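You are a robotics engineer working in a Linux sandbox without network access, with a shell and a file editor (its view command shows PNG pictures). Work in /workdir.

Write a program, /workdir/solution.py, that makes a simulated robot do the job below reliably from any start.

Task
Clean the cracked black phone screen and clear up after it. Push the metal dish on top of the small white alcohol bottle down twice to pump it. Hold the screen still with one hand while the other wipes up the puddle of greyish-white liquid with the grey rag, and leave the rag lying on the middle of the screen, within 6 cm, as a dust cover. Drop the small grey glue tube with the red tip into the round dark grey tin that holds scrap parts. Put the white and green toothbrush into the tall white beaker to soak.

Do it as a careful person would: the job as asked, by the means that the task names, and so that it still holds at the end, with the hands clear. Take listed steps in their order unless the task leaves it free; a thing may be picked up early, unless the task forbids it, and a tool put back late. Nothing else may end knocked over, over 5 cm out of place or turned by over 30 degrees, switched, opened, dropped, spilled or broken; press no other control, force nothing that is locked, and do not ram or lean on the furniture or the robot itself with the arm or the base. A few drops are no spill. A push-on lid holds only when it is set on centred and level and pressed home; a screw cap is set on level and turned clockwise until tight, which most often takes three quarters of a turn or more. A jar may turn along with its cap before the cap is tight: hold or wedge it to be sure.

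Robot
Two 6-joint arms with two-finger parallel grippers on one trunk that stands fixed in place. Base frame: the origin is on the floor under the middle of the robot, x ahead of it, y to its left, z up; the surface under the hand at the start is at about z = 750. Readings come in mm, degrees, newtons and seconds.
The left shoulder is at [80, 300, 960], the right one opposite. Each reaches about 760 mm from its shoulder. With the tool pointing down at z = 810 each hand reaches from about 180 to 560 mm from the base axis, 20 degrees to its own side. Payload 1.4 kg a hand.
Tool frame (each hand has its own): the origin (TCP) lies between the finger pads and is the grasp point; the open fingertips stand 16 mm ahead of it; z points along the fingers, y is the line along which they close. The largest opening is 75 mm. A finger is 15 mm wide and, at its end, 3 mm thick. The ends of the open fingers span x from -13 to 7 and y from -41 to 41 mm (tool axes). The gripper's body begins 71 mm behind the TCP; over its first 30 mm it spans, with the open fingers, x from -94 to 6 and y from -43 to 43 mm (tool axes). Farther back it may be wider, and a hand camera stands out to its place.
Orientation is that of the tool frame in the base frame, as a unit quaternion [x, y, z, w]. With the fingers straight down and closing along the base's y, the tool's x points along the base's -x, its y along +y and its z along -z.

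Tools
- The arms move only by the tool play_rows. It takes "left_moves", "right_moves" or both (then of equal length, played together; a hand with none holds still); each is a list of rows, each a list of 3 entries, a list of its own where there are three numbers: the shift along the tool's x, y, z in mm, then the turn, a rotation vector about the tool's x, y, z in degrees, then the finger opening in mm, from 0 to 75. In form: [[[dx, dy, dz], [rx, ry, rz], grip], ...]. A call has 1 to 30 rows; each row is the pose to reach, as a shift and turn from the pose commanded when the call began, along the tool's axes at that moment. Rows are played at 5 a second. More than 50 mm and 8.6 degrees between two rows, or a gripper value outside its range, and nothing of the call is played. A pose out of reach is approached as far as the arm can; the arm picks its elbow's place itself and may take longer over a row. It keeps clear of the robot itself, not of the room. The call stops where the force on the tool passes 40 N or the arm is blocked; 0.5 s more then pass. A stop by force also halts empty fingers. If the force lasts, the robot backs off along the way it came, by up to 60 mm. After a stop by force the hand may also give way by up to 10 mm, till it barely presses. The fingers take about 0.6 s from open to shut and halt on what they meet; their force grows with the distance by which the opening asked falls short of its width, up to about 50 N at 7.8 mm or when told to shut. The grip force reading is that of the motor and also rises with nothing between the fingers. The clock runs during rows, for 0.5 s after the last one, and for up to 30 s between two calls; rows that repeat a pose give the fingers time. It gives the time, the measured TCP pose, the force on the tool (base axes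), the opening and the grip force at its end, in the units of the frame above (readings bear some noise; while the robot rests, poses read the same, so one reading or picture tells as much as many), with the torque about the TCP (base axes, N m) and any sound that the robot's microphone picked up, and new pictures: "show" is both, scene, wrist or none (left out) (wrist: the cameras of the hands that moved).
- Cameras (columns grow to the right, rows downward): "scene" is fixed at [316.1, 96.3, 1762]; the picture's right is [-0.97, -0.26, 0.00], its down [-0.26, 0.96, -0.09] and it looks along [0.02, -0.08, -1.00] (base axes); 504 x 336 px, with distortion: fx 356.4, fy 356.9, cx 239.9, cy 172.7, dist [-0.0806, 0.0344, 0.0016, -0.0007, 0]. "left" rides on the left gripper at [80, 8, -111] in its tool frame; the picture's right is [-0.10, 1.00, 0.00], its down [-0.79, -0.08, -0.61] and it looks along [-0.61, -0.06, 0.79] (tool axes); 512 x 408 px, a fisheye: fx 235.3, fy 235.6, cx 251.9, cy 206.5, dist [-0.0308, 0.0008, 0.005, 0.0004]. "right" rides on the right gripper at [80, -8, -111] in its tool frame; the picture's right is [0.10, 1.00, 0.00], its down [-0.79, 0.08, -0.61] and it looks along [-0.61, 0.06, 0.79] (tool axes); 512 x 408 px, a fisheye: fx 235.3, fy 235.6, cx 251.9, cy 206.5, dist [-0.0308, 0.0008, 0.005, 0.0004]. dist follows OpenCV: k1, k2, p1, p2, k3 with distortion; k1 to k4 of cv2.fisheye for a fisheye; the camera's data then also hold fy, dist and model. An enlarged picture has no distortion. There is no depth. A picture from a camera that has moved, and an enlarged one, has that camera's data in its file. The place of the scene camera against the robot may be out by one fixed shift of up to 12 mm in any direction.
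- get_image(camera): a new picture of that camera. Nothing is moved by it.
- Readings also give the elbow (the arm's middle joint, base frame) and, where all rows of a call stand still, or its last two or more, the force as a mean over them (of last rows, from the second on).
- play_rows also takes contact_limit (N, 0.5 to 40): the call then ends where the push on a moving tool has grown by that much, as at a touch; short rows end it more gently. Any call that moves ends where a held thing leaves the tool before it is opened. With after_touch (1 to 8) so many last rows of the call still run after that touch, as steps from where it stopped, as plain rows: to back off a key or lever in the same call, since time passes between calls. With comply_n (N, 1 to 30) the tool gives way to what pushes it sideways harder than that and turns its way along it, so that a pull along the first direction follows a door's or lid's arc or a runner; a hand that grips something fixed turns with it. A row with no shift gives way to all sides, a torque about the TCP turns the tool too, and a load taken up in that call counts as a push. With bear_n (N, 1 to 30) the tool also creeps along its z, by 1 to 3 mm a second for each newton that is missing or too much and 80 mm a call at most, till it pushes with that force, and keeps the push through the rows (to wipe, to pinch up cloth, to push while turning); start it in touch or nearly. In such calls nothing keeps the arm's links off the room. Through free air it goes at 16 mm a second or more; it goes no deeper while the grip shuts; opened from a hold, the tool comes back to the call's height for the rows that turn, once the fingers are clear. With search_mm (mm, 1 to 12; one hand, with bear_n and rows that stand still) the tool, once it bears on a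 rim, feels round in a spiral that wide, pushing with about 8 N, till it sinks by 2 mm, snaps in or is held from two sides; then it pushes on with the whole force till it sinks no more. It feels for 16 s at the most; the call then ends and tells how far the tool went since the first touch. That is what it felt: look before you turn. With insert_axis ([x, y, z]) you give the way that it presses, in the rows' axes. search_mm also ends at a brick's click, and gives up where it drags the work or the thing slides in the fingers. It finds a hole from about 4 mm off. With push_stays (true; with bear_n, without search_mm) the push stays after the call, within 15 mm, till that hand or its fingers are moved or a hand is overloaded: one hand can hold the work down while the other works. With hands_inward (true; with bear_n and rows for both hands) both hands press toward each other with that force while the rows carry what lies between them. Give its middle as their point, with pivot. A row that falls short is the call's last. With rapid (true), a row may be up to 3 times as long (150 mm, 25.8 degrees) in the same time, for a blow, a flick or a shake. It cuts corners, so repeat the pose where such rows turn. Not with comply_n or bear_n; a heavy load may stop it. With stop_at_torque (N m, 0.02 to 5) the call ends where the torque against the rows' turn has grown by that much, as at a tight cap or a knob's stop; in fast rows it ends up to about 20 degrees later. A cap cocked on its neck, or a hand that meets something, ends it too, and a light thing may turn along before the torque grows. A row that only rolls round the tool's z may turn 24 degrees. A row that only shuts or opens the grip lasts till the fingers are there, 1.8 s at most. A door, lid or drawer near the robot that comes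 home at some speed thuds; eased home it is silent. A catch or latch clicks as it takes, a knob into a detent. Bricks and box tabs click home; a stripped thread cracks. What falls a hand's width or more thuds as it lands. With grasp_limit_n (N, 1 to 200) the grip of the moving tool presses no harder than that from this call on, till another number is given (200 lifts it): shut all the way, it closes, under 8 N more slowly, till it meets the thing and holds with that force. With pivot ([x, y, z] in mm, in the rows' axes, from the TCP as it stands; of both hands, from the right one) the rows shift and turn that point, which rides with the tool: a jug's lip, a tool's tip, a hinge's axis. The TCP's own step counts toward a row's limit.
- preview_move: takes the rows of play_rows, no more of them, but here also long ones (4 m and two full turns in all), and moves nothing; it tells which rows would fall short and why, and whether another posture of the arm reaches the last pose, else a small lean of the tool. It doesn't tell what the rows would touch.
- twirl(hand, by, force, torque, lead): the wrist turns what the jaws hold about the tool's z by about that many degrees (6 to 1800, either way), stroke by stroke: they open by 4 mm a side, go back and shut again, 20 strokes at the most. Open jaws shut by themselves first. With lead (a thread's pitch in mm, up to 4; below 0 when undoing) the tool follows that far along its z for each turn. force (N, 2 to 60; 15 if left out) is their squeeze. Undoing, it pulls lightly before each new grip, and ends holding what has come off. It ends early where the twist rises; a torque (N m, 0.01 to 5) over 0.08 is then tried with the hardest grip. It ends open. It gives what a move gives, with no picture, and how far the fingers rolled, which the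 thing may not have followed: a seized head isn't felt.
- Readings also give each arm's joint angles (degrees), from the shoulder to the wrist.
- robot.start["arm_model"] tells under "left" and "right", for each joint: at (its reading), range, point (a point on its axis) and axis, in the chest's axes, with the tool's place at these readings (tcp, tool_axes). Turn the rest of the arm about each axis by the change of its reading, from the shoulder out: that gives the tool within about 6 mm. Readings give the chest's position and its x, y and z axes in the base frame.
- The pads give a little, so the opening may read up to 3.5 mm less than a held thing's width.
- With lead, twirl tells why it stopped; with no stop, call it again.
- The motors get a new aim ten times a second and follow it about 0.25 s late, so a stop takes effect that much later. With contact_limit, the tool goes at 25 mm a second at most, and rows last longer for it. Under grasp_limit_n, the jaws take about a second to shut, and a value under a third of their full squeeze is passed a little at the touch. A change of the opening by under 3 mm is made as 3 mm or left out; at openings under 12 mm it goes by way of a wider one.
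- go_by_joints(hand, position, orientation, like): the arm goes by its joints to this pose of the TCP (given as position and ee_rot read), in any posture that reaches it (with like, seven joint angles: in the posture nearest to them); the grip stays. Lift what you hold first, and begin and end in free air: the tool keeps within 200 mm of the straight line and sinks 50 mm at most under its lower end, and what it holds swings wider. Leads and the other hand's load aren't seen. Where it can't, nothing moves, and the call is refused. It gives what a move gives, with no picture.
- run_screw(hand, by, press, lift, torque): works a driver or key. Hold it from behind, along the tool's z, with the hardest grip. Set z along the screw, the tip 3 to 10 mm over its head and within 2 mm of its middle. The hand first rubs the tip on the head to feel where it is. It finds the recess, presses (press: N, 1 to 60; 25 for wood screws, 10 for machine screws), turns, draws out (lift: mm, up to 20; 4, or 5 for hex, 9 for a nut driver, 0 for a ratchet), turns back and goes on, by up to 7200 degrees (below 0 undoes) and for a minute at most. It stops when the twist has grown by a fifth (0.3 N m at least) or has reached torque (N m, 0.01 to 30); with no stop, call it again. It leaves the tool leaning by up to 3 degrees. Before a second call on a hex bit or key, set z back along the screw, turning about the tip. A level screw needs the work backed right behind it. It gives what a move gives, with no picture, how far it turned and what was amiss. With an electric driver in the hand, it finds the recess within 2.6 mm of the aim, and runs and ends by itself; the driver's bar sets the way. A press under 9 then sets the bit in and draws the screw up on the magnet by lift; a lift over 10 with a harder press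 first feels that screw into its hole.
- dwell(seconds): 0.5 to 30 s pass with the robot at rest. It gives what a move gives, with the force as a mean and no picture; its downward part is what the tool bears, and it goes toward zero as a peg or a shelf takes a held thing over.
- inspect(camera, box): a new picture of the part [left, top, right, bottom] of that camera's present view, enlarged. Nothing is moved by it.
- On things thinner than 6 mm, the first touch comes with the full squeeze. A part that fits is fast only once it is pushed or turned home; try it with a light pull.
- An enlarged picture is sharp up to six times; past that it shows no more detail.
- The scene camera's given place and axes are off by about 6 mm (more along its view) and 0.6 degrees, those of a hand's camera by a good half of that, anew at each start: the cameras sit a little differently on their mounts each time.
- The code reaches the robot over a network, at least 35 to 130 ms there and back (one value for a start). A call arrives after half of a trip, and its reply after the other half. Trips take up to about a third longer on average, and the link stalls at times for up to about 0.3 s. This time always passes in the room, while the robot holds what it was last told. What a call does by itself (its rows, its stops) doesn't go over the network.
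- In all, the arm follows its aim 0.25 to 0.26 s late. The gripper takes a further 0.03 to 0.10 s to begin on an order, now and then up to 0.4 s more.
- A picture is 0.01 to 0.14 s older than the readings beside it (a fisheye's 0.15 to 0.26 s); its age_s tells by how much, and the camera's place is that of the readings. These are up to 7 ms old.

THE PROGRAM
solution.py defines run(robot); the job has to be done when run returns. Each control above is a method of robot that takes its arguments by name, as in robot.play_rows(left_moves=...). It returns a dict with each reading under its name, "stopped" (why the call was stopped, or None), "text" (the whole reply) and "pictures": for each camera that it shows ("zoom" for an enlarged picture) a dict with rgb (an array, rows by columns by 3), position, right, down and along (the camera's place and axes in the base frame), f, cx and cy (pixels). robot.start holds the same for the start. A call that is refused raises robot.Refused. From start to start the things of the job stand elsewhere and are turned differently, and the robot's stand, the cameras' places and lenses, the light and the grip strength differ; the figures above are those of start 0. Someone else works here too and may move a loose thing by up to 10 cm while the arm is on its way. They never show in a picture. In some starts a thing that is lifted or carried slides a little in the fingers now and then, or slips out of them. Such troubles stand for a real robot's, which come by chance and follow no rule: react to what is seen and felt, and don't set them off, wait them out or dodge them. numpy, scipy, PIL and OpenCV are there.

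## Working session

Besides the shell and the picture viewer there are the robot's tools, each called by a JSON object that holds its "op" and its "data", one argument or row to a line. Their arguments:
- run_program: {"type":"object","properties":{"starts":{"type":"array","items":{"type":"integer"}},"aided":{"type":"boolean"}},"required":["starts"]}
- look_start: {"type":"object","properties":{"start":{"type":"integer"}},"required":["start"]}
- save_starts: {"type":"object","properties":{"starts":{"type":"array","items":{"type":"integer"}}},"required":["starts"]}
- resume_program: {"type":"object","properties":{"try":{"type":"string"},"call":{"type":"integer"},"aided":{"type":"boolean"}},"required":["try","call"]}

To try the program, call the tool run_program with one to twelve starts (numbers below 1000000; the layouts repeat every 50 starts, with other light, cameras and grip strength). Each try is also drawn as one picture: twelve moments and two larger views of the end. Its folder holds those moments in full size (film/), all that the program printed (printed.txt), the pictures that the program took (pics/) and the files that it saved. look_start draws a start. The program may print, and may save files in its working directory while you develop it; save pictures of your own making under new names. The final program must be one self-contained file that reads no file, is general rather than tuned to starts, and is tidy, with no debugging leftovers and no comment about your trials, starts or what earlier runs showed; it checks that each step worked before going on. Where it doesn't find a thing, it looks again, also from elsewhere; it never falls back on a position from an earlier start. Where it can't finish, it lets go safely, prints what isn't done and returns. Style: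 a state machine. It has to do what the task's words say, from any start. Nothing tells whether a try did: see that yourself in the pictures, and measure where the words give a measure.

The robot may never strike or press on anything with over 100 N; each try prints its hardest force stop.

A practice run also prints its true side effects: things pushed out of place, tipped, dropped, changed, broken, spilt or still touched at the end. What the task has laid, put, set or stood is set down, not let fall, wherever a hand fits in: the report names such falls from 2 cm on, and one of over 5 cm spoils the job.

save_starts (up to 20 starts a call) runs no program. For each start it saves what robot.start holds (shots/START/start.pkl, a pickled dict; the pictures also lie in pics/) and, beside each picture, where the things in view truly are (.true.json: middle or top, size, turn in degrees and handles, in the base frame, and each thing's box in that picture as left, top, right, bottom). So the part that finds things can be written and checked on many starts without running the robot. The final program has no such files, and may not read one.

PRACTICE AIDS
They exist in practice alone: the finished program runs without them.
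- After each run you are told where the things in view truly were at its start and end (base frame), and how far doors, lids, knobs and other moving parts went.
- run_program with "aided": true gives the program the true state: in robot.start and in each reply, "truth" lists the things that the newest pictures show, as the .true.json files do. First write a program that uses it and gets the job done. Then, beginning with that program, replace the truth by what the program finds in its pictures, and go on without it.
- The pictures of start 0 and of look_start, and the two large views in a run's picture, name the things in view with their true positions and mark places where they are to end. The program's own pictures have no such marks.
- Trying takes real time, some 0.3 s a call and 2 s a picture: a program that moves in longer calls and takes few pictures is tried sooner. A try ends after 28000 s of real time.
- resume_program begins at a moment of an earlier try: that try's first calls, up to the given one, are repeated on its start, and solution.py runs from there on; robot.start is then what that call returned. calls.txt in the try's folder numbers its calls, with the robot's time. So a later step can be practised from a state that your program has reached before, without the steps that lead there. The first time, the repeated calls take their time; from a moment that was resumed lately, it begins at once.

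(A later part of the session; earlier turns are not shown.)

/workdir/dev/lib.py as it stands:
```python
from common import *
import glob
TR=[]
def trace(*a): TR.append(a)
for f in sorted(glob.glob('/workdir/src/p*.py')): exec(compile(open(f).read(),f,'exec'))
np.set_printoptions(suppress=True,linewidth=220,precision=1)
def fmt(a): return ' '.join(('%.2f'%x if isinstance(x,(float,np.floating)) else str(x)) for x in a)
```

```bash
cd /workdir/dev; cat build.py; cat sm.sh tr.sh; ls; ls /workdir; ls /workdir/runs 2>/dev/null | tail -30; python3 build.py dev
```

```text
import sys,glob,re
mode=sys.argv[1]
files=sorted(glob.glob('/workdir/src/p*.py'))
if len(sys.argv)>2: files=files+[sys.argv[2]]
src=''.join(open(f).read() for f in files)
if mode=='final':
    src=''.join(l for l in src.splitlines(True) if not l.strip().startswith('trace('))
    assert 'trace' not in src.replace('np.trace','')
else:
    src+='''

import pickle, traceback
np.set_printoptions(suppress=True,linewidth=250,precision=1)
_T=[]; _L=[]
def trace(*a):
    _T.append('%3d '%len(_L)+' '.join(('%.2f'%x if isinstance(x,(float,np.floating)) else str(x)) for x in a))
class _Rec:
    def __init__(s,r): s.r=r; s.start=r.start; s.Refused=r.Refused; _L.append(('start',{},r.start))
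    def __getattr__(s,n):
        def f(**k):
            o=getattr(s.r,n)(**k); _L.append((n,k,o)); return o
        return f
_run=run
def run(robot):
    try: _run(_Rec(robot))
    except Exception: print(traceback.format_exc()[-1500:])
    finally:
        open('trace.txt','w').write('\\n'.join(_T)+'\\n'); pickle.dump(_L,open('log.pkl','wb'))
'''
open('/workdir/solution.py','w').write(src)
compile(src,'solution.py','exec')
#!/bin/bash
# short summary of the runs with this number
for d in /workdir/runs/$1_*; do echo "== $(basename $d): $(grep -c STATE $d/trace.txt) states; $(grep -E 'depth|wet left|within|lay at' $d/trace.txt | sed -E 's/^ *[0-9]+ //; s/Thing\(place=array//; s/, size.*//; s/within //; s/np.float64//' | tr '\n' ';' | sed -E 's/  +/ /g; s/\.[0-9][0-9]//g')"; grep -A12 TROUBLE $d/trace.txt | grep -E "TROUBLE|Error|line" | cut -c1-190; done
#!/bin/bash
# usage: tr.sh START [from] [to] [extra exclude]
d=$(ls -d /workdir/runs/*_start$1 | tail -1)
grep -v -E "^ *[0-9]+ (pattern|tin|length|dish \[|beaker \[${4:+|$4})" $d/trace.txt | awk -v a=${2:-0} -v b=${3:-9999} '$1>=a && $1<=b' | sed -E 's/np.float64//g; s/Thing\(place=array//; s/\[0 0 0\] //; s/\{\} //; s/ None ([0-9.]+)$/ t\1/; s/(\.[0-9])[0-9]{3,}/\1/g; s/, size=\(0.0, 0.0\)\)//; s/  +/ /g; s/\[ /[/g; s/ \]/]/g' | cut -c1-220
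a1.py
a10.py
a2.py
a3.py
a4.py
a5.py
a6.py
a7.py
a8.py
a9.py
b1.py
b2.py
b3.py
b4.py
build.py
c1.py
c2.py
c3.py
c4.py
c5.py
c6.py
c7.py
c8.py
common.py
crop.py
jumps.py
kin.py
lag.pkl
lib.py
pics.py
reg.pkl
replay.py
sm.sh
t1.py
t2.py
tr.sh
vis.py
x1.py
x2.py
x3.py
x4.py
dev
pics
runs
shots
solution.py
src
src_011
start0
view
005_start9
006_start9
007_start0
007_start9
008_start9
009_start9
010_start9
011_start0
012_start1
012_start10
012_start12
012_start2
012_start3
012_start9
013_start1
013_start13
013_start4
013_start5
014_start13
014_start15
014_start22
014_start25
014_start56
014_start57
015_start56
015_start58
015_start61
015_start64
015_start66
015_start67
```

{"op": "run_program", "data": {
  "starts": [66,5,22,56,58,67]
}}

```text
start 66: the program ran to its end; ended at 372 s after 201 calls; force stops 0; side effects: none; picture: runs/016_start66/film.png
truly, at the start (base frame, mm): alcohol dish middle [625.0, 125.0, 843.0], slid to -0.0 (shut 0.0, open 7.0); grey cleaning rag middle [283.0, -99.0, 767.0], its own corners [[252.0, -85.0, 762.0], [267.0, -73.0, 756.0], [258.0, -84.0, 756.0], [260.0, -99.0, 755.0]], 30% lying open; cracked phone screen middle [297.0, 13.0, 754.0], turned -93.0 degrees; small glue tube middle [330.0, 216.0, 754.0], turned -164.0 degrees; scrap tin middle [350.0, 285.0, 768.0], turned -90.0 degrees; cleaning brush middle [408.0, -124.0, 761.0], turned 45.0 degrees; waste water beaker middle [515.0, 120.0, 811.0], turned -90.0 degrees; dead camera module middle [358.0, 285.0, 757.0], turned -70.0 degrees; dead camera module middle [350.0, 302.0, 757.0], turned -90.0 degrees; dead camera module middle [350.0, 268.0, 757.0], turned -50.0 degrees; heat switch middle [300.0, -375.0, 811.0], turned to -9.0 degrees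 (shut -9.0, open 9.0); flux syringe middle [380.0, -217.0, 759.0], turned 26.0 degrees; star precision screwdriver middle [500.0, -295.0, 755.0], turned -6.0 degrees; double wipe sachet middle [438.0, 231.0, 751.0], turned -74.0 degrees; flip phone lid middle [496.0, 282.0, 764.0], turned to -0.0 degrees (shut 0.0, open 160.0); flat precision screwdriver middle [505.0, -322.0, 755.0], turned 3.0 degrees
truly, at the end (base frame, mm): alcohol dish middle [626.0, 124.0, 843.0], slid to -0.0 (shut 0.0, open 7.0); grey cleaning rag middle [275.0, 3.0, 762.0], its own corners [[229.0, -20.0, 756.0], [236.0, -5.0, 771.0], [288.0, 49.0, 757.0], [274.0, 43.0, 757.0]], 55% lying open; cracked phone screen middle [298.0, 13.0, 754.0], turned -94.0 degrees; small glue tube middle [346.0, 288.0, 761.0], turned -177.0 degrees; scrap tin middle [350.0, 285.0, 768.0], turned -90.0 degrees; cleaning brush middle [519.0, 123.0, 819.0], turned -138.0 degrees; waste water beaker middle [515.0, 120.0, 811.0], turned -90.0 degrees; heat switch middle [300.0, -375.0, 811.0], turned to -9.0 degrees (shut -9.0, open 9.0); vacuum switch middle [300.0, -405.0, 811.0], turned to -9.0 degrees (shut -9.0, open 9.0); focus knob middle [472.0, 538.0, 962.0], turned to 269.8 degrees (shut 0.0, open 270.0); microscope head middle [417.0, 570.0, 961.0], slid to 30.0 (shut 0.0, open 30.0); heated screen separator middle [362.0, -455.0, 790.0], turned -90.0 degrees; temperature dial middle [299.0, -525.0, 818.0], turned to -0.0 degrees (shut 0.0, open 270.0); dead camera module middle [350.0, 302.0, 757.0], turned -90.0 degrees; dead camera module middle [358.0, 285.0, 757.0], turned -70.0 degrees; dead camera module middle [350.0, 268.0, 757.0], turned -50.0 degrees
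truly, parts that move: alcohol dish slides from 0 (shut) to 7 (open) mm: -0 at the start, -0 to 7 on the way, -0 at the end; heat switch turns from -9 (shut) to 9 (open) degrees: -9 at the start, -9 to -9 on the way, -9 at the end; flip phone lid turns from 0 (shut) to 160 (open) degrees: -0 at the start, -0 to -0 on the way, -0 at the end; vacuum switch turns from -9 (shut) to 9 (open) degrees: -9 at the start, -9 to -9 on the way, -9 at the end; tweezer leaf turns from 0 (shut) to 3 (open) degrees: -0 at the start, -0 to -0 on the way, -0 at the end; microscope head slides from 0 (shut) to 30 (open) mm: 30 at the start, 30 to 30 on the way, 30 at the end; focus knob turns from 0 (shut) to 270 (open) degrees: 269.8 at the start, 269.8 to 269.8 on the way, 269.8 at the end; temperature dial turns from 0 (shut) to 270 (open) degrees: -0 at the start, -0 to -0 on the way, -0 at the end
Not done: wipe the screen and leave the rag on its middle (some liquid still shows on the screen).

start 5: the program ran to its end; ended at 283 s after 155 calls; force stops 0; side effects: none; picture: runs/016_start5/film.png
truly, at the start (base frame, mm): alcohol dish middle [625.0, 125.0, 843.0], slid to -0.0 (shut 0.0, open 7.0); grey cleaning rag middle [283.0, -99.0, 767.0], its own corners [[252.0, -85.0, 762.0], [267.0, -73.0, 756.0], [258.0, -84.0, 756.0], [260.0, -99.0, 755.0]], 30% lying open; cracked phone screen middle [297.0, 13.0, 754.0], turned -93.0 degrees; small glue tube middle [275.0, 238.0, 754.0], turned -64.0 degrees; scrap tin middle [350.0, 285.0, 768.0], turned -90.0 degrees; cleaning brush middle [408.0, -124.0, 761.0], turned 45.0 degrees; waste water beaker middle [515.0, 120.0, 811.0], turned -90.0 degrees; dead camera module middle [358.0, 285.0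, 757.0], turned -70.0 degrees; dead camera module middle [350.0, 302.0, 757.0], turned -90.0 degrees; dead camera module middle [350.0, 268.0, 757.0], turned -50.0 degrees; heat switch middle [300.0, -375.0, 811.0], turned to -9.0 degrees (shut -9.0, open 9.0); flux syringe middle [380.0, -217.0, 759.0], turned 26.0 degrees; double wipe sachet middle [438.0, 231.0, 751.0], turned -74.0 degrees; star precision screwdriver middle [500.0, -295.0, 755.0], turned -6.0 degrees; flip phone lid middle [496.0, 282.0, 764.0], turned to -0.0 degrees (shut 0.0, open 160.0); flat precision screwdriver middle [505.0, -322.0, 755.0], turned 3.0 degrees
truly, at the end (base frame, mm): alcohol dish middle [627.0, 124.0, 843.0], slid to -0.0 (shut 0.0, open 7.0); grey cleaning rag middle [289.0, 5.0, 772.0], its own corners [[261.0, 20.0, 777.0], [283.0, 33.0, 770.0], [269.0, 30.0, 764.0], [268.0, 20.0, 761.0]], 29% lying open; cracked phone screen middle [297.0, 12.0, 754.0], turned -93.0 degrees; small glue tube middle [346.0, 279.0, 761.0], turned -4.0 degrees; scrap tin middle [350.0, 285.0, 768.0], turned -90.0 degrees; cleaning brush middle [519.0, 124.0, 819.0], turned -142.0 degrees; waste water beaker middle [515.0, 120.0, 811.0], turned -90.0 degrees; heat switch middle [300.0, -375.0, 811.0], turned to -9.0 degrees (shut -9.0, open 9.0); vacuum switch middle [300.0, -405.0, 811.0], turned to -9.0 degrees (shut -9.0, open 9.0); microscope head middle [417.0, 570.0, 961.0], slid to 30.0 (shut 0.0, open 30.0); focus knob middle [472.0, 538.0, 962.0], turned to 269.8 degrees (shut 0.0, open 270.0); heated screen separator middle [362.0, -455.0, 790.0], turned -90.0 degrees; temperature dial middle [299.0, -525.0, 818.0], turned to -0.0 degrees (shut 0.0, open 270.0); dead camera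 module middle [350.0, 302.0, 757.0], turned -90.0 degrees; dead camera module middle [358.0, 285.0, 757.0], turned -70.0 degrees; dead camera module middle [350.0, 268.0, 757.0], turned -50.0 degrees
truly, parts that move: alcohol dish slides from 0 (shut) to 7 (open) mm: -0 at the start, -0 to 7 on the way, -0 at the end; heat switch turns from -9 (shut) to 9 (open) degrees: -9 at the start, -9 to -9 on the way, -9 at the end; flip phone lid turns from 0 (shut) to 160 (open) degrees: -0 at the start, -0 to -0 on the way, -0 at the end; vacuum switch turns from -9 (shut) to 9 (open) degrees: -9 at the start, -9 to -9 on the way, -9 at the end; tweezer leaf turns from 0 (shut) to 3 (open) degrees: -0 at the start, -0 to -0 on the way, -0 at the end; microscope head slides from 0 (shut) to 30 (open) mm: 30 at the start, 30 to 30 on the way, 30 at the end; focus knob turns from 0 (shut) to 270 (open) degrees: 269.8 at the start, 269.8 to 269.8 on the way, 269.8 at the end; temperature dial turns from 0 (shut) to 270 (open) degrees: -0 at the start, -0 to -0 on the way, -0 at the end
The job is done.

start 22: the program ran to its end; ended at 278 s after 144 calls; force stops 0; side effects: none; picture: runs/016_start22/film.png
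truly, at the start (base frame, mm): alcohol dish middle [625.0, 75.0, 843.0], slid to -0.0 (shut 0.0, open 7.0); grey cleaning rag middle [283.0, -149.0, 767.0], its own corners [[252.0, -135.0, 762.0], [267.0, -123.0, 756.0], [258.0, -134.0, 756.0], [260.0, -149.0, 755.0]], 30% lying open; cracked phone screen middle [297.0, -37.0, 754.0], turned -93.0 degrees; small glue tube middle [383.0, 154.0, 754.0], turned 116.0 degrees; scrap tin middle [292.0, 212.0, 768.0], turned 88.0 degrees; cleaning brush middle [408.0, -174.0, 761.0], turned 45.0 degrees; waste water beaker middle [515.0, 70.0, 811.0], turned -90.0 degrees; flux syringe middle [380.0, -267.0, 759.0], turned 26.0 degrees; cross precision screwdriver middle [387.0, -240.0, 759.0], turned 26.0 degrees; flux brush middle [402.0, -244.0, 756.0], turned 26.0 degrees; steel probe middle [398.0, -224.0, 755.0], turned 18.0 degrees; tweezer leaf middle [339.0, -229.0, 757.0], turned to -0.0 degrees (shut 0.0, open 3.0); nylon pry stick middle [402.0, -210.0, 754.0], turned 26.0 degrees; black tweezers middle [337.0, -232.0, 754.0], turned -132.0 degrees; star precision screwdriver middle [500.0, -345.0, 755.0], turned -6.0 degrees; flip phone lid middle [496.0, 232.0, 764.0], turned to -0.0 degrees (shut 0.0, open 160.0)
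truly, at the end (base frame, mm): alcohol dish middle [636.0, 70.0, 843.0], slid to -0.0 (shut 0.0, open 7.0); grey cleaning rag middle [296.0, -36.0, 772.0], its own corners [[264.0, -26.0, 775.0], [284.0, -9.0, 764.0], [273.0, -18.0, 761.0], [273.0, -31.0, 758.0]], 28% lying open; cracked phone screen middle [301.0, -40.0, 754.0], turned -94.0 degrees; small glue tube middle [295.0, 216.0, 761.0], turned 166.0 degrees; scrap tin middle [292.0, 212.0, 768.0], turned 88.0 degrees; cleaning brush middle [520.0, 72.0, 819.0], turned -145.0 degrees; waste water beaker middle [515.0, 70.0, 811.0], turned -90.0 degrees; microscope head middle [417.0, 520.0, 961.0], slid to 30.0 (shut 0.0, open 30.0); focus knob middle [472.0, 488.0, 962.0], turned to 269.8 degrees (shut 0.0, open 270.0); heat switch middle [300.0, -425.0, 811.0], turned to -9.0 degrees (shut -9.0, open 9.0); vacuum switch middle [300.0, -455.0, 811.0], turned to -9.0 degrees (shut -9.0, open 9.0); flux syringe middle [380.0, -267.0, 759.0], turned 26.0 degrees; cross precision screwdriver middle [387.0, -240.0, 759.0], turned 26.0 degrees; tweezer leaf middle [338.0, -228.0, 757.0], turned to -0.0 degrees (shut 0.0, open 3.0); dead camera module middle [292.0, 229.0, 757.0], turned 128.0 degrees; black tweezers middle [336.0, -231.0, 754.0], turned -130.0 degrees
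truly, parts that move: alcohol dish slides from 0 (shut) to 7 (open) mm: -0 at the start, -0 to 7 on the way, -0 at the end; tweezer leaf turns from 0 (shut) to 3 (open) degrees: -0 at the start, -0 to -0 on the way, -0 at the end; flip phone lid turns from 0 (shut) to 160 (open) degrees: -0 at the start, -0 to -0 on the way, -0 at the end; heat switch turns from -9 (shut) to 9 (open) degrees: -9 at the start, -9 to -9 on the way, -9 at the end; microscope head slides from 0 (shut) to 30 (open) mm: 30 at the start, 30 to 30 on the way, 30 at the end; focus knob turns from 0 (shut) to 270 (open) degrees: 269.8 at the start, 269.8 to 269.8 on the way, 269.8 at the end; vacuum switch turns from -9 (shut) to 9 (open) degrees: -9 at the start, -9 to -9 on the way, -9 at the end
The job is done.

start 56: the program ran to its end; ended at 273 s after 148 calls; force stops 0; side effects: none; picture: runs/016_start56/film.png
truly, at the start (base frame, mm): alcohol dish middle [625.0, 25.0, 843.0], slid to -0.0 (shut 0.0, open 7.0); grey cleaning rag middle [283.0, -199.0, 767.0], its own corners [[252.0, -185.0, 762.0], [267.0, -173.0, 756.0], [258.0, -184.0, 756.0], [260.0, -199.0, 755.0]], 30% lying open; cracked phone screen middle [297.0, -87.0, 754.0], turned -93.0 degrees; small glue tube middle [312.0, 118.0, 754.0], turned -1.0 degrees; scrap tin middle [350.0, 185.0, 768.0], turned -90.0 degrees; cleaning brush middle [408.0, -224.0, 761.0], turned 45.0 degrees; waste water beaker middle [515.0, 20.0, 811.0], turned -90.0 degrees; flux syringe middle [380.0, -317.0, 759.0], turned 26.0 degrees; flux brush middle [402.0, -294.0, 756.0], turned 26.0 degrees; cross precision screwdriver middle [387.0, -290.0, 759.0], turned 26.0 degrees; steel probe middle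 [398.0, -274.0, 755.0], turned 18.0 degrees; nylon pry stick middle [402.0, -260.0, 754.0], turned 26.0 degrees; tweezer leaf middle [339.0, -279.0, 757.0], turned to -0.0 degrees (shut 0.0, open 3.0); black tweezers middle [337.0, -282.0, 754.0], turned -132.0 degrees; dead camera module middle [350.0, 202.0, 757.0], turned -90.0 degrees; phone circuit board middle [475.0, -224.0, 754.0], turned -92.0 degrees
truly, at the end (base frame, mm): alcohol dish middle [634.0, 20.0, 843.0], slid to -0.0 (shut 0.0, open 7.0); grey cleaning rag middle [297.0, -90.0, 772.0], its own corners [[265.0, -80.0, 778.0], [282.0, -65.0, 769.0], [274.0, -71.0, 766.0], [273.0, -81.0, 758.0]], 27% lying open; cracked phone screen middle [298.0, -88.0, 754.0], turned -93.0 degrees; small glue tube middle [344.0, 182.0, 761.0], turned -22.0 degrees; scrap tin middle [350.0, 185.0, 768.0], turned -90.0 degrees; cleaning brush middle [519.0, 23.0, 819.0], turned -144.0 degrees; waste water beaker middle [515.0, 20.0, 811.0], turned -90.0 degrees; microscope head middle [417.0, 470.0, 961.0], slid to 30.0 (shut 0.0, open 30.0); focus knob middle [472.0, 438.0, 962.0], turned to 269.8 degrees (shut 0.0, open 270.0); heat switch middle [300.0, -475.0, 811.0], turned to -9.0 degrees (shut -9.0, open 9.0); tweezer leaf middle [338.0, -279.0, 757.0], turned to -0.0 degrees (shut 0.0, open 3.0); cross precision screwdriver middle [387.0, -290.0, 759.0], turned 26.0 degrees; vacuum switch middle [300.0, -505.0, 811.0], turned to -9.0 degrees (shut -9.0, open 9.0); flux syringe middle [380.0, -317.0, 759.0], turned 26.0 degrees; black tweezers middle [336.0, -282.0, 754.0], turned -131.0 degrees; flux brush middle [402.0, -294.0, 756.0], turned 26.0 degrees
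truly, parts that move: alcohol dish slides from 0 (shut) to 7 (open) mm: -0 at the start, -0 to 7 on the way, -0 at the end; tweezer leaf turns from 0 (shut) to 3 (open) degrees: -0 at the start, -0 to -0 on the way, -0 at the end; microscope head slides from 0 (shut) to 30 (open) mm: 30 at the start, 30 to 30 on the way, 30 at the end; focus knob turns from 0 (shut) to 270 (open) degrees: 269.8 at the start, 269.8 to 269.8 on the way, 269.8 at the end; heat switch turns from -9 (shut) to 9 (open) degrees: -9 at the start, -9 to -9 on the way, -9 at the end; vacuum switch turns from -9 (shut) to 9 (open) degrees: -9 at the start, -9 to -9 on the way, -9 at the end; flip phone lid turns from 0 (shut) to 160 (open) degrees: -0 at the start, -0 to -0 on the way, -0 at the end
The job is done.

start 58: the program ran to its end; ended at 277 s after 150 calls; force stops 0; side effects: none; picture: runs/016_start58/film.png
truly, at the start (base frame, mm): alcohol dish middle [625.0, 75.0, 843.0], slid to -0.0 (shut 0.0, open 7.0); grey cleaning rag middle [283.0, -149.0, 767.0], its own corners [[252.0, -135.0, 762.0], [267.0, -123.0, 756.0], [258.0, -134.0, 756.0], [260.0, -149.0, 755.0]], 30% lying open; cracked phone screen middle [297.0, -37.0, 754.0], turned -93.0 degrees; small glue tube middle [346.0, 158.0, 754.0], turned -49.0 degrees; scrap tin middle [350.0, 235.0, 768.0], turned -90.0 degrees; cleaning brush middle [408.0, -174.0, 761.0], turned 45.0 degrees; waste water beaker middle [515.0, 70.0, 811.0], turned -90.0 degrees; flux syringe middle [380.0, -267.0, 759.0], turned 26.0 degrees; cross precision screwdriver middle [387.0, -240.0, 759.0], turned 26.0 degrees; flux brush middle [402.0, -244.0, 756.0], turned 26.0 degrees; dead camera module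 middle [350.0, 252.0, 757.0], turned -90.0 degrees; steel probe middle [398.0, -224.0, 755.0], turned 18.0 degrees; dead camera module middle [358.0, 235.0, 757.0], turned -70.0 degrees; tweezer leaf middle [339.0, -229.0, 757.0], turned to -0.0 degrees (shut 0.0, open 3.0); nylon pry stick middle [402.0, -210.0, 754.0], turned 26.0 degrees; star precision screwdriver middle [500.0, -345.0, 755.0], turned -6.0 degrees
truly, at the end (base frame, mm): alcohol dish middle [631.0, 72.0, 843.0], slid to -0.0 (shut 0.0, open 7.0); grey cleaning rag middle [279.0, -59.0, 761.0], its own corners [[237.0, -88.0, 755.0], [242.0, -76.0, 762.0], [281.0, -10.0, 760.0], [273.0, -20.0, 757.0]], 56% lying open; cracked phone screen middle [297.0, -41.0, 754.0], turned -93.0 degrees; small glue tube middle [344.0, 232.0, 761.0], turned -21.0 degrees; scrap tin middle [350.0, 235.0, 768.0], turned -90.0 degrees; cleaning brush middle [519.0, 73.0, 819.0], turned -142.0 degrees; waste water beaker middle [515.0, 70.0, 811.0], turned -90.0 degrees; microscope head middle [417.0, 520.0, 961.0], slid to 30.0 (shut 0.0, open 30.0); focus knob middle [472.0, 488.0, 962.0], turned to 269.8 degrees (shut 0.0, open 270.0); heat switch middle [300.0, -425.0, 811.0], turned to -9.0 degrees (shut -9.0, open 9.0); vacuum switch middle [300.0, -455.0, 811.0], turned to -9.0 degrees (shut -9.0, open 9.0); flux syringe middle [380.0, -267.0, 759.0], turned 26.0 degrees; cross precision screwdriver middle [387.0, -240.0, 759.0], turned 26.0 degrees; tweezer leaf middle [339.0, -229.0, 757.0], turned to -0.0 degrees (shut 0.0, open 3.0); dead camera module middle [350.0, 252.0, 757.0], turned -90.0 degrees; black tweezers middle [336.0, -232.0, 754.0], turned -131.0 degrees
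truly, parts that move: alcohol dish slides from 0 (shut) to 7 (open) mm: -0 at the start, -0 to 7 on the way, -0 at the end; tweezer leaf turns from 0 (shut) to 3 (open) degrees: -0 at the start, -0 to -0 on the way, -0 at the end; microscope head slides from 0 (shut) to 30 (open) mm: 30 at the start, 30 to 30 on the way, 30 at the end; focus knob turns from 0 (shut) to 270 (open) degrees: 269.8 at the start, 269.8 to 269.8 on the way, 269.8 at the end; heat switch turns from -9 (shut) to 9 (open) degrees: -9 at the start, -9 to -9 on the way, -9 at the end; vacuum switch turns from -9 (shut) to 9 (open) degrees: -9 at the start, -9 to -9 on the way, -9 at the end; flip phone lid turns from 0 (shut) to 160 (open) degrees: -0 at the start, -0 to -0 on the way, -0 at the end
The job is done.

start 67: the program ran to its end; ended at 271 s after 150 calls; force stops 0; side effects: none; picture: runs/016_start67/film.png
truly, at the start (base frame, mm): alcohol dish middle [625.0, 25.0, 843.0], slid to -0.0 (shut 0.0, open 7.0); grey cleaning rag middle [283.0, -199.0, 767.0], its own corners [[252.0, -185.0, 762.0], [267.0, -173.0, 756.0], [258.0, -184.0, 756.0], [260.0, -199.0, 755.0]], 30% lying open; cracked phone screen middle [297.0, -87.0, 754.0], turned -93.0 degrees; small glue tube middle [309.0, 103.0, 754.0], turned 124.0 degrees; scrap tin middle [350.0, 185.0, 768.0], turned -90.0 degrees; cleaning brush middle [408.0, -224.0, 761.0], turned 45.0 degrees; waste water beaker middle [515.0, 20.0, 811.0], turned -90.0 degrees; flux syringe middle [380.0, -317.0, 759.0], turned 26.0 degrees; flux brush middle [402.0, -294.0, 756.0], turned 26.0 degrees; cross precision screwdriver middle [387.0, -290.0, 759.0], turned 26.0 degrees; steel probe middle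 [398.0, -274.0, 755.0], turned 18.0 degrees; nylon pry stick middle [402.0, -260.0, 754.0], turned 26.0 degrees; tweezer leaf middle [339.0, -279.0, 757.0], turned to -0.0 degrees (shut 0.0, open 3.0); black tweezers middle [337.0, -282.0, 754.0], turned -132.0 degrees; dead camera module middle [350.0, 202.0, 757.0], turned -90.0 degrees; phone circuit board middle [475.0, -224.0, 754.0], turned -92.0 degrees
truly, at the end (base frame, mm): alcohol dish middle [631.0, 21.0, 843.0], slid to -0.0 (shut 0.0, open 7.0); grey cleaning rag middle [295.0, -85.0, 771.0], its own corners [[265.0, -71.0, 772.0], [284.0, -60.0, 761.0], [274.0, -66.0, 760.0], [273.0, -79.0, 758.0]], 28% lying open; cracked phone screen middle [299.0, -90.0, 754.0], turned -94.0 degrees; small glue tube middle [343.0, 178.0, 761.0], turned 153.0 degrees; scrap tin middle [350.0, 185.0, 768.0], turned -90.0 degrees; cleaning brush middle [519.0, 24.0, 819.0], turned -143.0 degrees; waste water beaker middle [515.0, 20.0, 811.0], turned -90.0 degrees; microscope head middle [417.0, 470.0, 961.0], slid to 30.0 (shut 0.0, open 30.0); focus knob middle [472.0, 438.0, 962.0], turned to 269.8 degrees (shut 0.0, open 270.0); heat switch middle [300.0, -475.0, 811.0], turned to -9.0 degrees (shut -9.0, open 9.0); vacuum switch middle [300.0, -505.0, 811.0], turned to -9.0 degrees (shut -9.0, open 9.0); tweezer leaf middle [339.0, -279.0, 757.0], turned to -0.0 degrees (shut 0.0, open 3.0); cross precision screwdriver middle [387.0, -290.0, 759.0], turned 26.0 degrees; flux syringe middle [380.0, -317.0, 759.0], turned 26.0 degrees; black tweezers middle [336.0, -282.0, 754.0], turned -131.0 degrees; flux brush middle [402.0, -294.0, 756.0], turned 26.0 degrees
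truly, parts that move: alcohol dish slides from 0 (shut) to 7 (open) mm: -0 at the start, -0 to 7 on the way, -0 at the end; tweezer leaf turns from 0 (shut) to 3 (open) degrees: -0 at the start, -0 to -0 on the way, -0 at the end; microscope head slides from 0 (shut) to 30 (open) mm: 30 at the start, 30 to 30 on the way, 30 at the end; focus knob turns from 0 (shut) to 270 (open) degrees: 269.8 at the start, 269.8 to 269.8 on the way, 269.8 at the end; heat switch turns from -9 (shut) to 9 (open) degrees: -9 at the start, -9 to -9 on the way, -9 at the end; vacuum switch turns from -9 (shut) to 9 (open) degrees: -9 at the start, -9 to -9 on the way, -9 at the end; flip phone lid turns from 0 (shut) to 160 (open) degrees: -0 at the start, -0 to -0 on the way, -0 at the end
The job is done.
```

```bash
cd /workdir/dev; ./sm.sh 016; ./tr.sh 66 40 125 'learn|travel' | head -130; cat pics.py
```

```text
== 016_start22: 27 states; depth 8 1;depth 8 3;wet left 0;red 18;green 0;lay at ([ 277.1, -238.7, 762. ]), yaw=264;green 394;green 394;red 32;
== 016_start5: 27 states; depth 9 5;depth 9 3;wet left 0;red 24;green 0;lay at ([377. , 50.7, 762. ]), yaw=108;green 394;red 48;green 397;
== 016_start56: 27 states; depth 12 6;depth 12 4;wet left 0;red 8;green 0;lay at ([ 274.8, -269.5, 762. ]), yaw=264;green 345;green 346;red 45;
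== 016_start58: 27 states; depth 9 2;depth 8 6;wet left 0;red 28;green 0;lay at ([388.2, -66.7, 762. ]), yaw=312;green 409;green 407;red 55;
== 016_start66: 30 states; depth 9 4;depth 10 5;wet left 21;wet left 42;wet left 33;wet left 32;red 76;green 0;lay at ([380. , 0.9, 762. ]), yaw=312;green 394;red 83;green 392;
== 016_start67: 27 states; depth 8 4;depth 8 3;wet left 0;red 67;green 0;lay at ([ 284.8, -297.1, 762. ]), yaw=270;green 336;green 335;red 54;
 40 play left 6 [-0. -0. -8.] tips [277.1 84.4 754.3] miss [-2.3 1.8 -0.7] F [-1.5 0. 10.4] w 0.00 t74.00
 42 play right 4 tips [271.6 -88.5 815.] miss [0.7 1. 0.] F [-3. -3.9 0.6] w 9.80 t75.70
 42 STATE wipe
 43 play right 5 tips [299.1 -38. 782.2] miss [2.6 1.5 -0.8] F [-3.5 -3.1 1.5] w 9.80 t77.30
 44 play right 6 tips [298.2 -38.7 761.7] miss [1.7 0.8 -1.3] F [-0.6 -1.8 1.6] w 9.80 t79.10
 45 play right 4 {'bear_n': 2} tips [298.2 -38.7 760.3] miss [0. 0. -1.4] F [-0.7 -1.1 4.8] w 9.80 t80.40
 46 play right 28 {'bear_n': 2} tips [309.2 -14.1 760.8] miss [12.6 24. -0.7] F [3.8 4.7 3.2] w 9.80 t86.70
 47 play right 5 tips [301. -32. 777.7] miss [-8.1 -16.9 -14.1] F [0.7 0.5 -3.7] w 9.80 t88.20
 48 play right 3 tips [280.2 -43.6 782.1] miss [-1. -4.5 -0.7] F [2.8 1.1 -1.2] w 9.80 t89.40
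 49 play right 6 tips [278. -42.8 761.1] miss [-3. -3.8 -1.7] F [-0.2 -1.6 2.] w 9.80 t91.20
 50 play right 4 {'bear_n': 2} tips [278. -42.6 760.1] miss [-0. 0.2 -1.] F [-0.9 -1.4 3.3] w 9.80 t92.50
 51 play right 28 {'bear_n': 2} tips [291.5 -20.1 760.6] miss [10.1 17.5 -0.4] F [1.4 4.1 5.4] w 9.80 t98.80
 52 play right 5 tips [283.8 -35.9 778.4] miss [-7.5 -14.8 -13.2] F [-0.4 -0.9 -2.2] w 9.80 t100.30
 53 play right 3 tips [265.6 -42. 782.4] miss [-0.3 -3.8 -0.4] F [3.6 1.7 -2.3] w 9.80 t101.50
 54 play right 6 tips [263.7 -40.8 763.6] miss [-2.1 -2.6 0.8] F [0. -0.3 1.4] w 9.80 t103.30
 55 play right 4 {'bear_n': 2} tips [263.9 -40.1 760.1] miss [0.2 0.7 -3.5] F [-0.2 -1. 4.3] w 9.80 t104.60
 56 play right 28 {'bear_n': 2} tips [275.6 -18.7 761.1] miss [9.5 18.1 0.] F [2.6 4.5 2.2] w 9.80 t110.80
 57 play right 5 tips [268.2 -32.7 780.4] miss [-7.1 -13.1 -11.8] F [-0.9 1.2 -2.8] w 9.80 t112.40
 58 play right 3 tips [251.5 -41.1 782.4] miss [0.8 -3.7 -0.5] F [2.6 0.9 -0.7] w 9.80 t113.60
 59 play right 6 tips [248.8 -40.5 762.1] miss [-1.7 -3.1 -0.7] F [0.1 1. 0.8] w 9.80 t115.40
 60 play right 4 {'bear_n': 2} tips [248.3 -40.2 760.3] miss [-0.5 0.3 -1.8] F [-0.6 0.1 4.6] w 9.80 t116.70
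 61 play right 28 {'bear_n': 2} tips [258.3 -19.8 760.7] miss [7.7 16.4 -0.5] F [1.7 4.6 2.1] w 9.80 t123.00
 62 play right 5 tips [251.8 -34.7 781.9] miss [-6.4 -14.1 -9.9] F [1.6 1.2 -2.9] w 9.80 t124.50
 63 play right 8 tips [267.5 -95.2 813.9] miss [-3.2 -5.4 -0.9] F [-1.3 -0.3 -3.6] w 9.80 t126.70
 65 wet left 21
 65 STATE wipe
 66 play right 7 tips [298.4 -2.2 783.5] miss [-0. -1.4 0.5] F [-6.1 -5. -0.1] w 9.80 t129.80
 67 play right 6 tips [296.2 -1.8 761.] miss [-2.1 -1. -1.9] F [-0.1 -1.5 1.3] w 9.80 t131.60
 68 play right 4 {'bear_n': 2} tips [296.7 -1.8 759.4] miss [0.4 -0. -1.6] F [-0.6 -2.4 4.9] w 9.80 t133.00
 69 play right 28 {'bear_n': 2} tips [305.7 21.5 759.4] miss [7.5 20.7 -0.8] F [3.3 4.9 5.9] w 9.80 t139.20
 70 play right 5 tips [299. 5.3 770.1] miss [-6.8 -15.2 -20.6] F [-0.2 0.7 -2.6] w 9.80 t140.80
 71 play right 3 tips [287.2 -2.7 781.8] miss [1.2 -2.5 -1.1] F [5. 3.9 -1.6] w 9.80 t142.00
 72 play right 6 tips [287.1 -0.7 763.2] miss [1.2 -0.6 0.2] F [0.2 -1.7 2.] w 9.80 t143.70
 73 play right 4 {'bear_n': 2} tips [287.5 -0.4 759.3] miss [0.3 0.3 -3.9] F [0.3 -0.1 4.5] w 9.80 t145.10
 74 play right 28 {'bear_n': 2} tips [294.4 23. 759.3] miss [8.8 21.6 -0.8] F [3. 4.1 6.1] w 9.80 t151.30
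 75 play right 5 tips [288.2 5.5 770.3] miss [-6.4 -16.4 -20.2] F [-0.4 -0.3 -4.] w 9.80 t152.90
 76 play right 8 tips [271. -92.5 816.7] miss [0. -2.9 1.8] F [5.4 2.4 -2.1] w 9.80 t155.10
 78 wet left 42
 78 STATE wipe
 79 play right 9 tips [273.3 -1.2 783.] miss [-0.3 -1.6 0.1] F [-2.4 -3.3 1.8] w 9.80 t158.60
 80 play right 6 tips [271.2 0.1 763.2] miss [-2.4 -0.4 0.2] F [0.1 0.3 1.6] w 9.80 t160.40
 81 play right 4 {'bear_n': 2} tips [272. 1. 758.7] miss [0.7 0.8 -4.5] F [1.3 -0.4 3.] w 9.80 t161.80
 82 play right 28 {'bear_n': 2} tips [279.3 23. 758.7] miss [5.9 21. -0.7] F [2.5 5.2 5.1] w 9.80 t168.00
 83 play right 5 tips [274.1 5.1 771.6] miss [-5.4 -16.8 -18.4] F [2.1 1.8 -4.2] w 9.80 t169.50
 84 play right 3 tips [266.4 -5. 780.9] miss [-1.6 -5.5 -1.9] F [2.3 2.6 -1.3] w 9.80 t170.80
 85 play right 6 tips [264.8 -1.7 761.] miss [-3. -2.3 -1.9] F [-1.2 -1.4 3.8] w 9.80 t172.60
 86 play right 4 {'bear_n': 2} tips [265.7 -1.4 758.7] miss [0.9 0.2 -2.3] F [-0.4 -0.3 5.] w 9.80 t173.90
 87 play right 28 {'bear_n': 2} tips [275.5 24.4 758.8] miss [7.8 22.1 -0.7] F [3.5 4.6 4.6] w 9.80 t180.20
 88 play right 5 tips [270.4 6.5 772.3] miss [-5.3 -16.8 -17.8] F [0. -1. -1.9] w 9.80 t181.80
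 89 play right 9 tips [272.3 -94.2 816.4] miss [1.3 -4.5 1.5] F [2.1 2.6 -0.8] w 9.80 t184.10
 91 wet left 33
 91 STATE wipe
 92 play right 9 tips [273. -1.3 781.6] miss [-0.6 -1.8 -1.3] F [-3.7 -3.8 1.5] w 9.80 t187.60
 93 play right 5 tips [272.2 -1.5 761.6] miss [-1.6 -1.9 -1.3] F [0.6 -0.1 2.3] w 9.80 t189.20
 94 play right 4 {'bear_n': 2} tips [271.9 -1.5 759.3] miss [-0.3 -0. -2.3] F [-0.9 -1.2 4.] w 9.80 t190.50
 95 play right 28 {'bear_n': 2} tips [278.7 20.8 759.1] miss [5.2 19. -0.9] F [3.5 4.1 5.8] w 9.80 t196.80
 96 play right 5 tips [273.4 4.5 772.2] miss [-5.5 -15.4 -18.2] F [-0.5 1.2 -2.7] w 9.80 t198.30
 97 play right 3 tips [268.7 -3.2 781.1] miss [-0.2 -3.7 -1.7] F [-1. -0.8 -1.1] w 9.80 t199.50
 98 play right 5 tips [269.3 0. 762.2] miss [0.5 -0.7 -0.8] F [-1.5 -2.3 2.2] w 9.80 t201.10
 99 play right 4 {'bear_n': 2} tips [269.5 0.3 759.1] miss [0.2 0.3 -3.] F [1. 0. 4.8] w 9.80 t202.50
100 play right 28 {'bear_n': 2} tips [275.9 22.7 759.3] miss [7.3 20.5 -0.7] F [3.1 5. 5.4] w 9.80 t208.70
101 play right 5 tips [271.6 7.5 773.] miss [-4.4 -14.2 -17.6] F [-0.7 -0.3 -1.7] w 9.80 t210.30
102 play right 9 tips [271.9 -93.8 817.1] miss [0.8 -4.2 2.1] F [5.2 3. -1.9] w 9.80 t212.70
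104 wet left 32
104 STATE lay_rag
105 play right 10 tips [276.5 20.2 790.] miss [-0.1 -2.1 0.1] F [-4.7 -6.3 1.5] w 9.80 t216.30
106 play right 7 tips [274.7 21.6 762.5] miss [-1.8 -0.8 0.6] F [0.8 -1. 0.9] w 9.80 t218.20
107 play right 4 tips [275.4 27. 763.2] miss [0.8 5.1 0.5] F [0.3 0.5 2.2] w 44.80 t219.80
108 play right 8 tips [275.2 23.7 831.] miss [-0.2 -3. -2.1] F [-0.1 -1.3 -2.4] w 44.80 t222.00
110 play right 30 tips [306.8 -321.2 1071.9] miss [-2.2 0.6 7.1] F [-3.6 2. -6.7] w 44.80 t229.30
111 play right 2 tips [308.2 -323.9 1068.] miss [-0.9 1. 1.1] F [1.6 -0.4 1.8] w 44.80 t230.30
112 play left 4 tips [278.8 81. 757.4] miss [0.5 -1.3 1.6] F [3.2 -0.5 3.8] w 0.00 t231.70
113 play left 7 tips [279.3 83.3 811.1] miss [0.5 2.1 -1.2] F [-2.8 0.7 -2.3] w 0.00 t233.70
113 spot rag ([254.3, 9.7, 768.]), yaw=(49.0), size=((85.0), (50.2)))
113 STATE tick_off
113 STATE choose
113 STATE take_tube
113 best 11.40 (array([-14., -0., -0.]), 22, array([14.3, 27.1, 125.8, 26.2, 89.7, 31.1]))
114 play left 11 tips [293.9 218. 827.2] miss [-1.2 -1. 2.2] F [-3. -0.4 0.7] w 22.00 t236.60
115 spot tube ([308.3, 223. , 754.]), yaw=(16.4)
115 spot tin ([328., 291., 785.]), yaw=0.0
116 play left 6 tips [291.7 222. 777.9] miss [-3. 2.9 -2.3] F [0.4 -0.9 2.5] w 22.00 t239.10
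117 spot tube ([308.9, 223. , 754.]), yaw=(16.5)
117 spot tin ([328., 291., 785.]), yaw=0.0
118 play left 5 tips [293. 220.7 759.7] miss [-2.4 1.6 -2.4] F [-0.9 0.4 1.1] w 22.00 t241.20
119 play left 3 tips [296.6 218.8 761.2] miss [1. -0.2 -0.8] F [-0.1 0.3 -1.9] w 22.00 t242.40
120 play left 6 tips [293.4 218.5 751.7] miss [-2.1 -0.5 3.7] F [-1.8 2.2 8.8] w 22.00 t244.20
121 play left 6 {'grasp_limit_n': 15} tips [294.3 219.2 751.7] miss [0.9 0.7 0.1] F [-0.7 0.9 6.5] w 6.30 t247.00
122 play left 9 tips [294.4 219.6 793.4] miss [0.2 0.4 -3.3] F [0.3 0.1 -1.3] w 6.30 t249.40
122 STATE drop_tube
122 best 29.99 (array([-15.1, 0.1, -2.]), 18, array([2.4, 25.2, 122.6, 31. , 90. , 4.2]))
123 play left 4 tips [293.7 219.4 819.4] miss [-0.7 -0.3 1.] F [0.6 -0.4 -2.1] w 6.30 t250.80
124 play left 13 tips [312.4 291.2 844.6] miss [-0.5 0. 0.6] F [0.8 -0.9 -1.2] w 6.30 t254.00
125 spot tin ([328., 292., 785.]), yaw=0.0
# usage: pics.py rundir cols scale idx idx ...   (trace index = log position+1)
from common import *
import sys
L=pickle.load(open(sys.argv[1]+'/log.pkl','rb')); ims=[]
for a in sys.argv[4:]:
    r=L[int(a)-1][2]
    for c,p in r['pictures'].items():
        im=p['rgb'].copy()
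        if c in('left','right'): im=im[:300]
        im=cv2.resize(im,None,fx=float(sys.argv[3]),fy=float(sys.argv[3]),interpolation=cv2.INTER_AREA if float(sys.argv[3])<1 else cv2.INTER_CUBIC)
        cv2.putText(im,a+c[0],(3,14),0,.5,(255,255,0),1); ims.append(im)
save('g1',grid(ims,int(sys.argv[2])))
```

```bash
cd /workdir/dev; python3 pics.py /workdir/runs/016_start66 2 1.4 64 65 77 78 103 104; cat replay.py; cat common.py
```

```text
# usage: replay.py RUNDIR regex [stop]  -- runs the present code on logged replies till the calls differ
from lib import *
import sys,re,traceback
class Diverged(BaseException): pass
class Rb:
    class Refused(Exception): pass
    def __init__(s,L,stop): s.L=L; s.i=1; s.start=L[0][2]; s.stop=stop
    def __getattr__(s,n):
        def f(**k):
            if s.i>=min(len(s.L),s.stop): raise Diverged('end')
            m,a,o=s.L[s.i]
            if m!=n or a.get('camera')!=k.get('camera') or ('left_moves' in a)!=('left_moves' in k): raise Diverged(f'{s.i}: {n} vs {m}')
            s.i+=1; return o
        return f
def replay(d,pat,stop=9999):
    global trace
    rb=Rb(pickle.load(open(d+'/log.pkl','rb')),stop); out=[]
    import lib
    lib.trace=lambda *a: out.append('%d '%rb.i+fmt(a))
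    try: job=Job(rb); job.work()
    except Diverged as e: out.append(f'DIVERGED {e}')
    for l in out:
        if re.search(pat+'|DIVERGED',l): print(re.sub(r' +',' ',l.replace('np.float64','').replace('Thing(place=array','').replace(', size=(0.0, 0.0))',''))[:200])
    return job
if __name__=='__main__': replay(sys.argv[1],sys.argv[2],int(sys.argv[3]) if len(sys.argv)>3 else 9999)
import pickle, json, numpy as np, cv2, glob, os
from PIL import Image
def load(s): return pickle.load(open(f'/workdir/shots/{s}/start.pkl','rb'))
def truth(s):
    out={}
    for c in ['scene','left','right']:
        for t in json.load(open(f'/workdir/shots/{s}/pics/000_{c}.true.json'))['things']:
            out.setdefault(t['name'],t)
    return out
def save(name,rgb): Image.fromarray(np.ascontiguousarray(rgb)).save(f'/workdir/view/{name}.png')
def grid(ims,cols):
    h=max(i.shape[0] for i in ims); w=max(i.shape[1] for i in ims)
    rows=(len(ims)+cols-1)//cols
    o=np.zeros((rows*h,cols*w,3),np.uint8)
    for k,i in enumerate(ims):
        o[k//cols*h:k//cols*h+i.shape[0],k%cols*w:k%cols*w+i.shape[1]]=i
    return o
def project(cam,P):
    P=np.asarray(P,float); d=P-np.asarray(cam['position'],float)
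    x=d@np.asarray(cam['right']); y=d@np.asarray(cam['down']); z=d@np.asarray(cam['along'])
    m=cam.get('model'); k=cam.get('dist')
    if m=='fisheye':
        r=np.hypot(x,y)+1e-9; th=np.arctan2(r,z); t2=th*th
        td=th*(1+t2*(k[0]+t2*(k[1]+t2*(k[2]+t2*k[3]))))
        u=x/r*td; v=y/r*td
    else:
        u=x/z; v=y/z
        if m=='radial':
            r2=u*u+v*v; g=1+r2*(k[0]+r2*(k[1]+r2*k[4]))
            u,v=u*g+2*k[2]*u*v+k[3]*(r2+2*u*u), v*g+k[2]*(r2+2*v*v)+2*k[3]*u*v
    return np.stack([cam['cx']+cam['f']*u,cam['cy']+cam.get('fy',cam['f'])*v],-1)
def ortho(cam,x0,x1,y0,y1,z,res):
    xs=np.arange(x1,x0,-res); ys=np.arange(y1,y0,-res)
    X,Y=np.meshgrid(xs,ys,indexing='ij')
    uv=project(cam,np.stack([X,Y,np.full_like(X,z)],-1)).astype(np.float32)
    return cv2.remap(cam['rgb'],uv[...,0],uv[...,1],cv2.INTER_CUBIC)
def scatter(x,y,c=None,xr=None,yr=None,size=(260,220),title=''):
    w,h=size; im=np.full((h,w,3),255,np.uint8); x=np.asarray(x,float); y=np.asarray(y,float)
    xr=xr or (x.min(),x.max()); yr=yr or (y.min(),y.max())
    X=lambda v:int(8+(v-xr[0])/(xr[1]-xr[0]+1e-9)*(w-16)); Y=lambda v:int(h-8-(v-yr[0])/(yr[1]-yr[0]+1e-9)*(h-16))
    st=10**np.floor(np.log10((yr[1]-yr[0])/2))
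    for v in np.arange(np.ceil(yr[0]/st)*st,yr[1]+1e-6,st): cv2.line(im,(0,Y(v)),(w,Y(v)),(150,150,150) if abs(v)<1e-6 else (225,225,225))
    cv2.line(im,(X(0),0),(X(0),h),(150,150,150))
    pal=[(0,0,255),(255,0,0),(0,160,0),(200,0,200),(0,0,0),(255,140,0)]
    for i in range(len(x)): cv2.circle(im,(X(x[i]),Y(y[i])),2,pal[int(c[i])%6 if c is not None else 0],-1)
    cv2.putText(im,title+' y%.1f..%.1f'%tuple(yr),(3,12),0,.4,(0,0,0),1); cv2.rectangle(im,(0,0),(w-1,h-1),(0,0,0))
    return im
```

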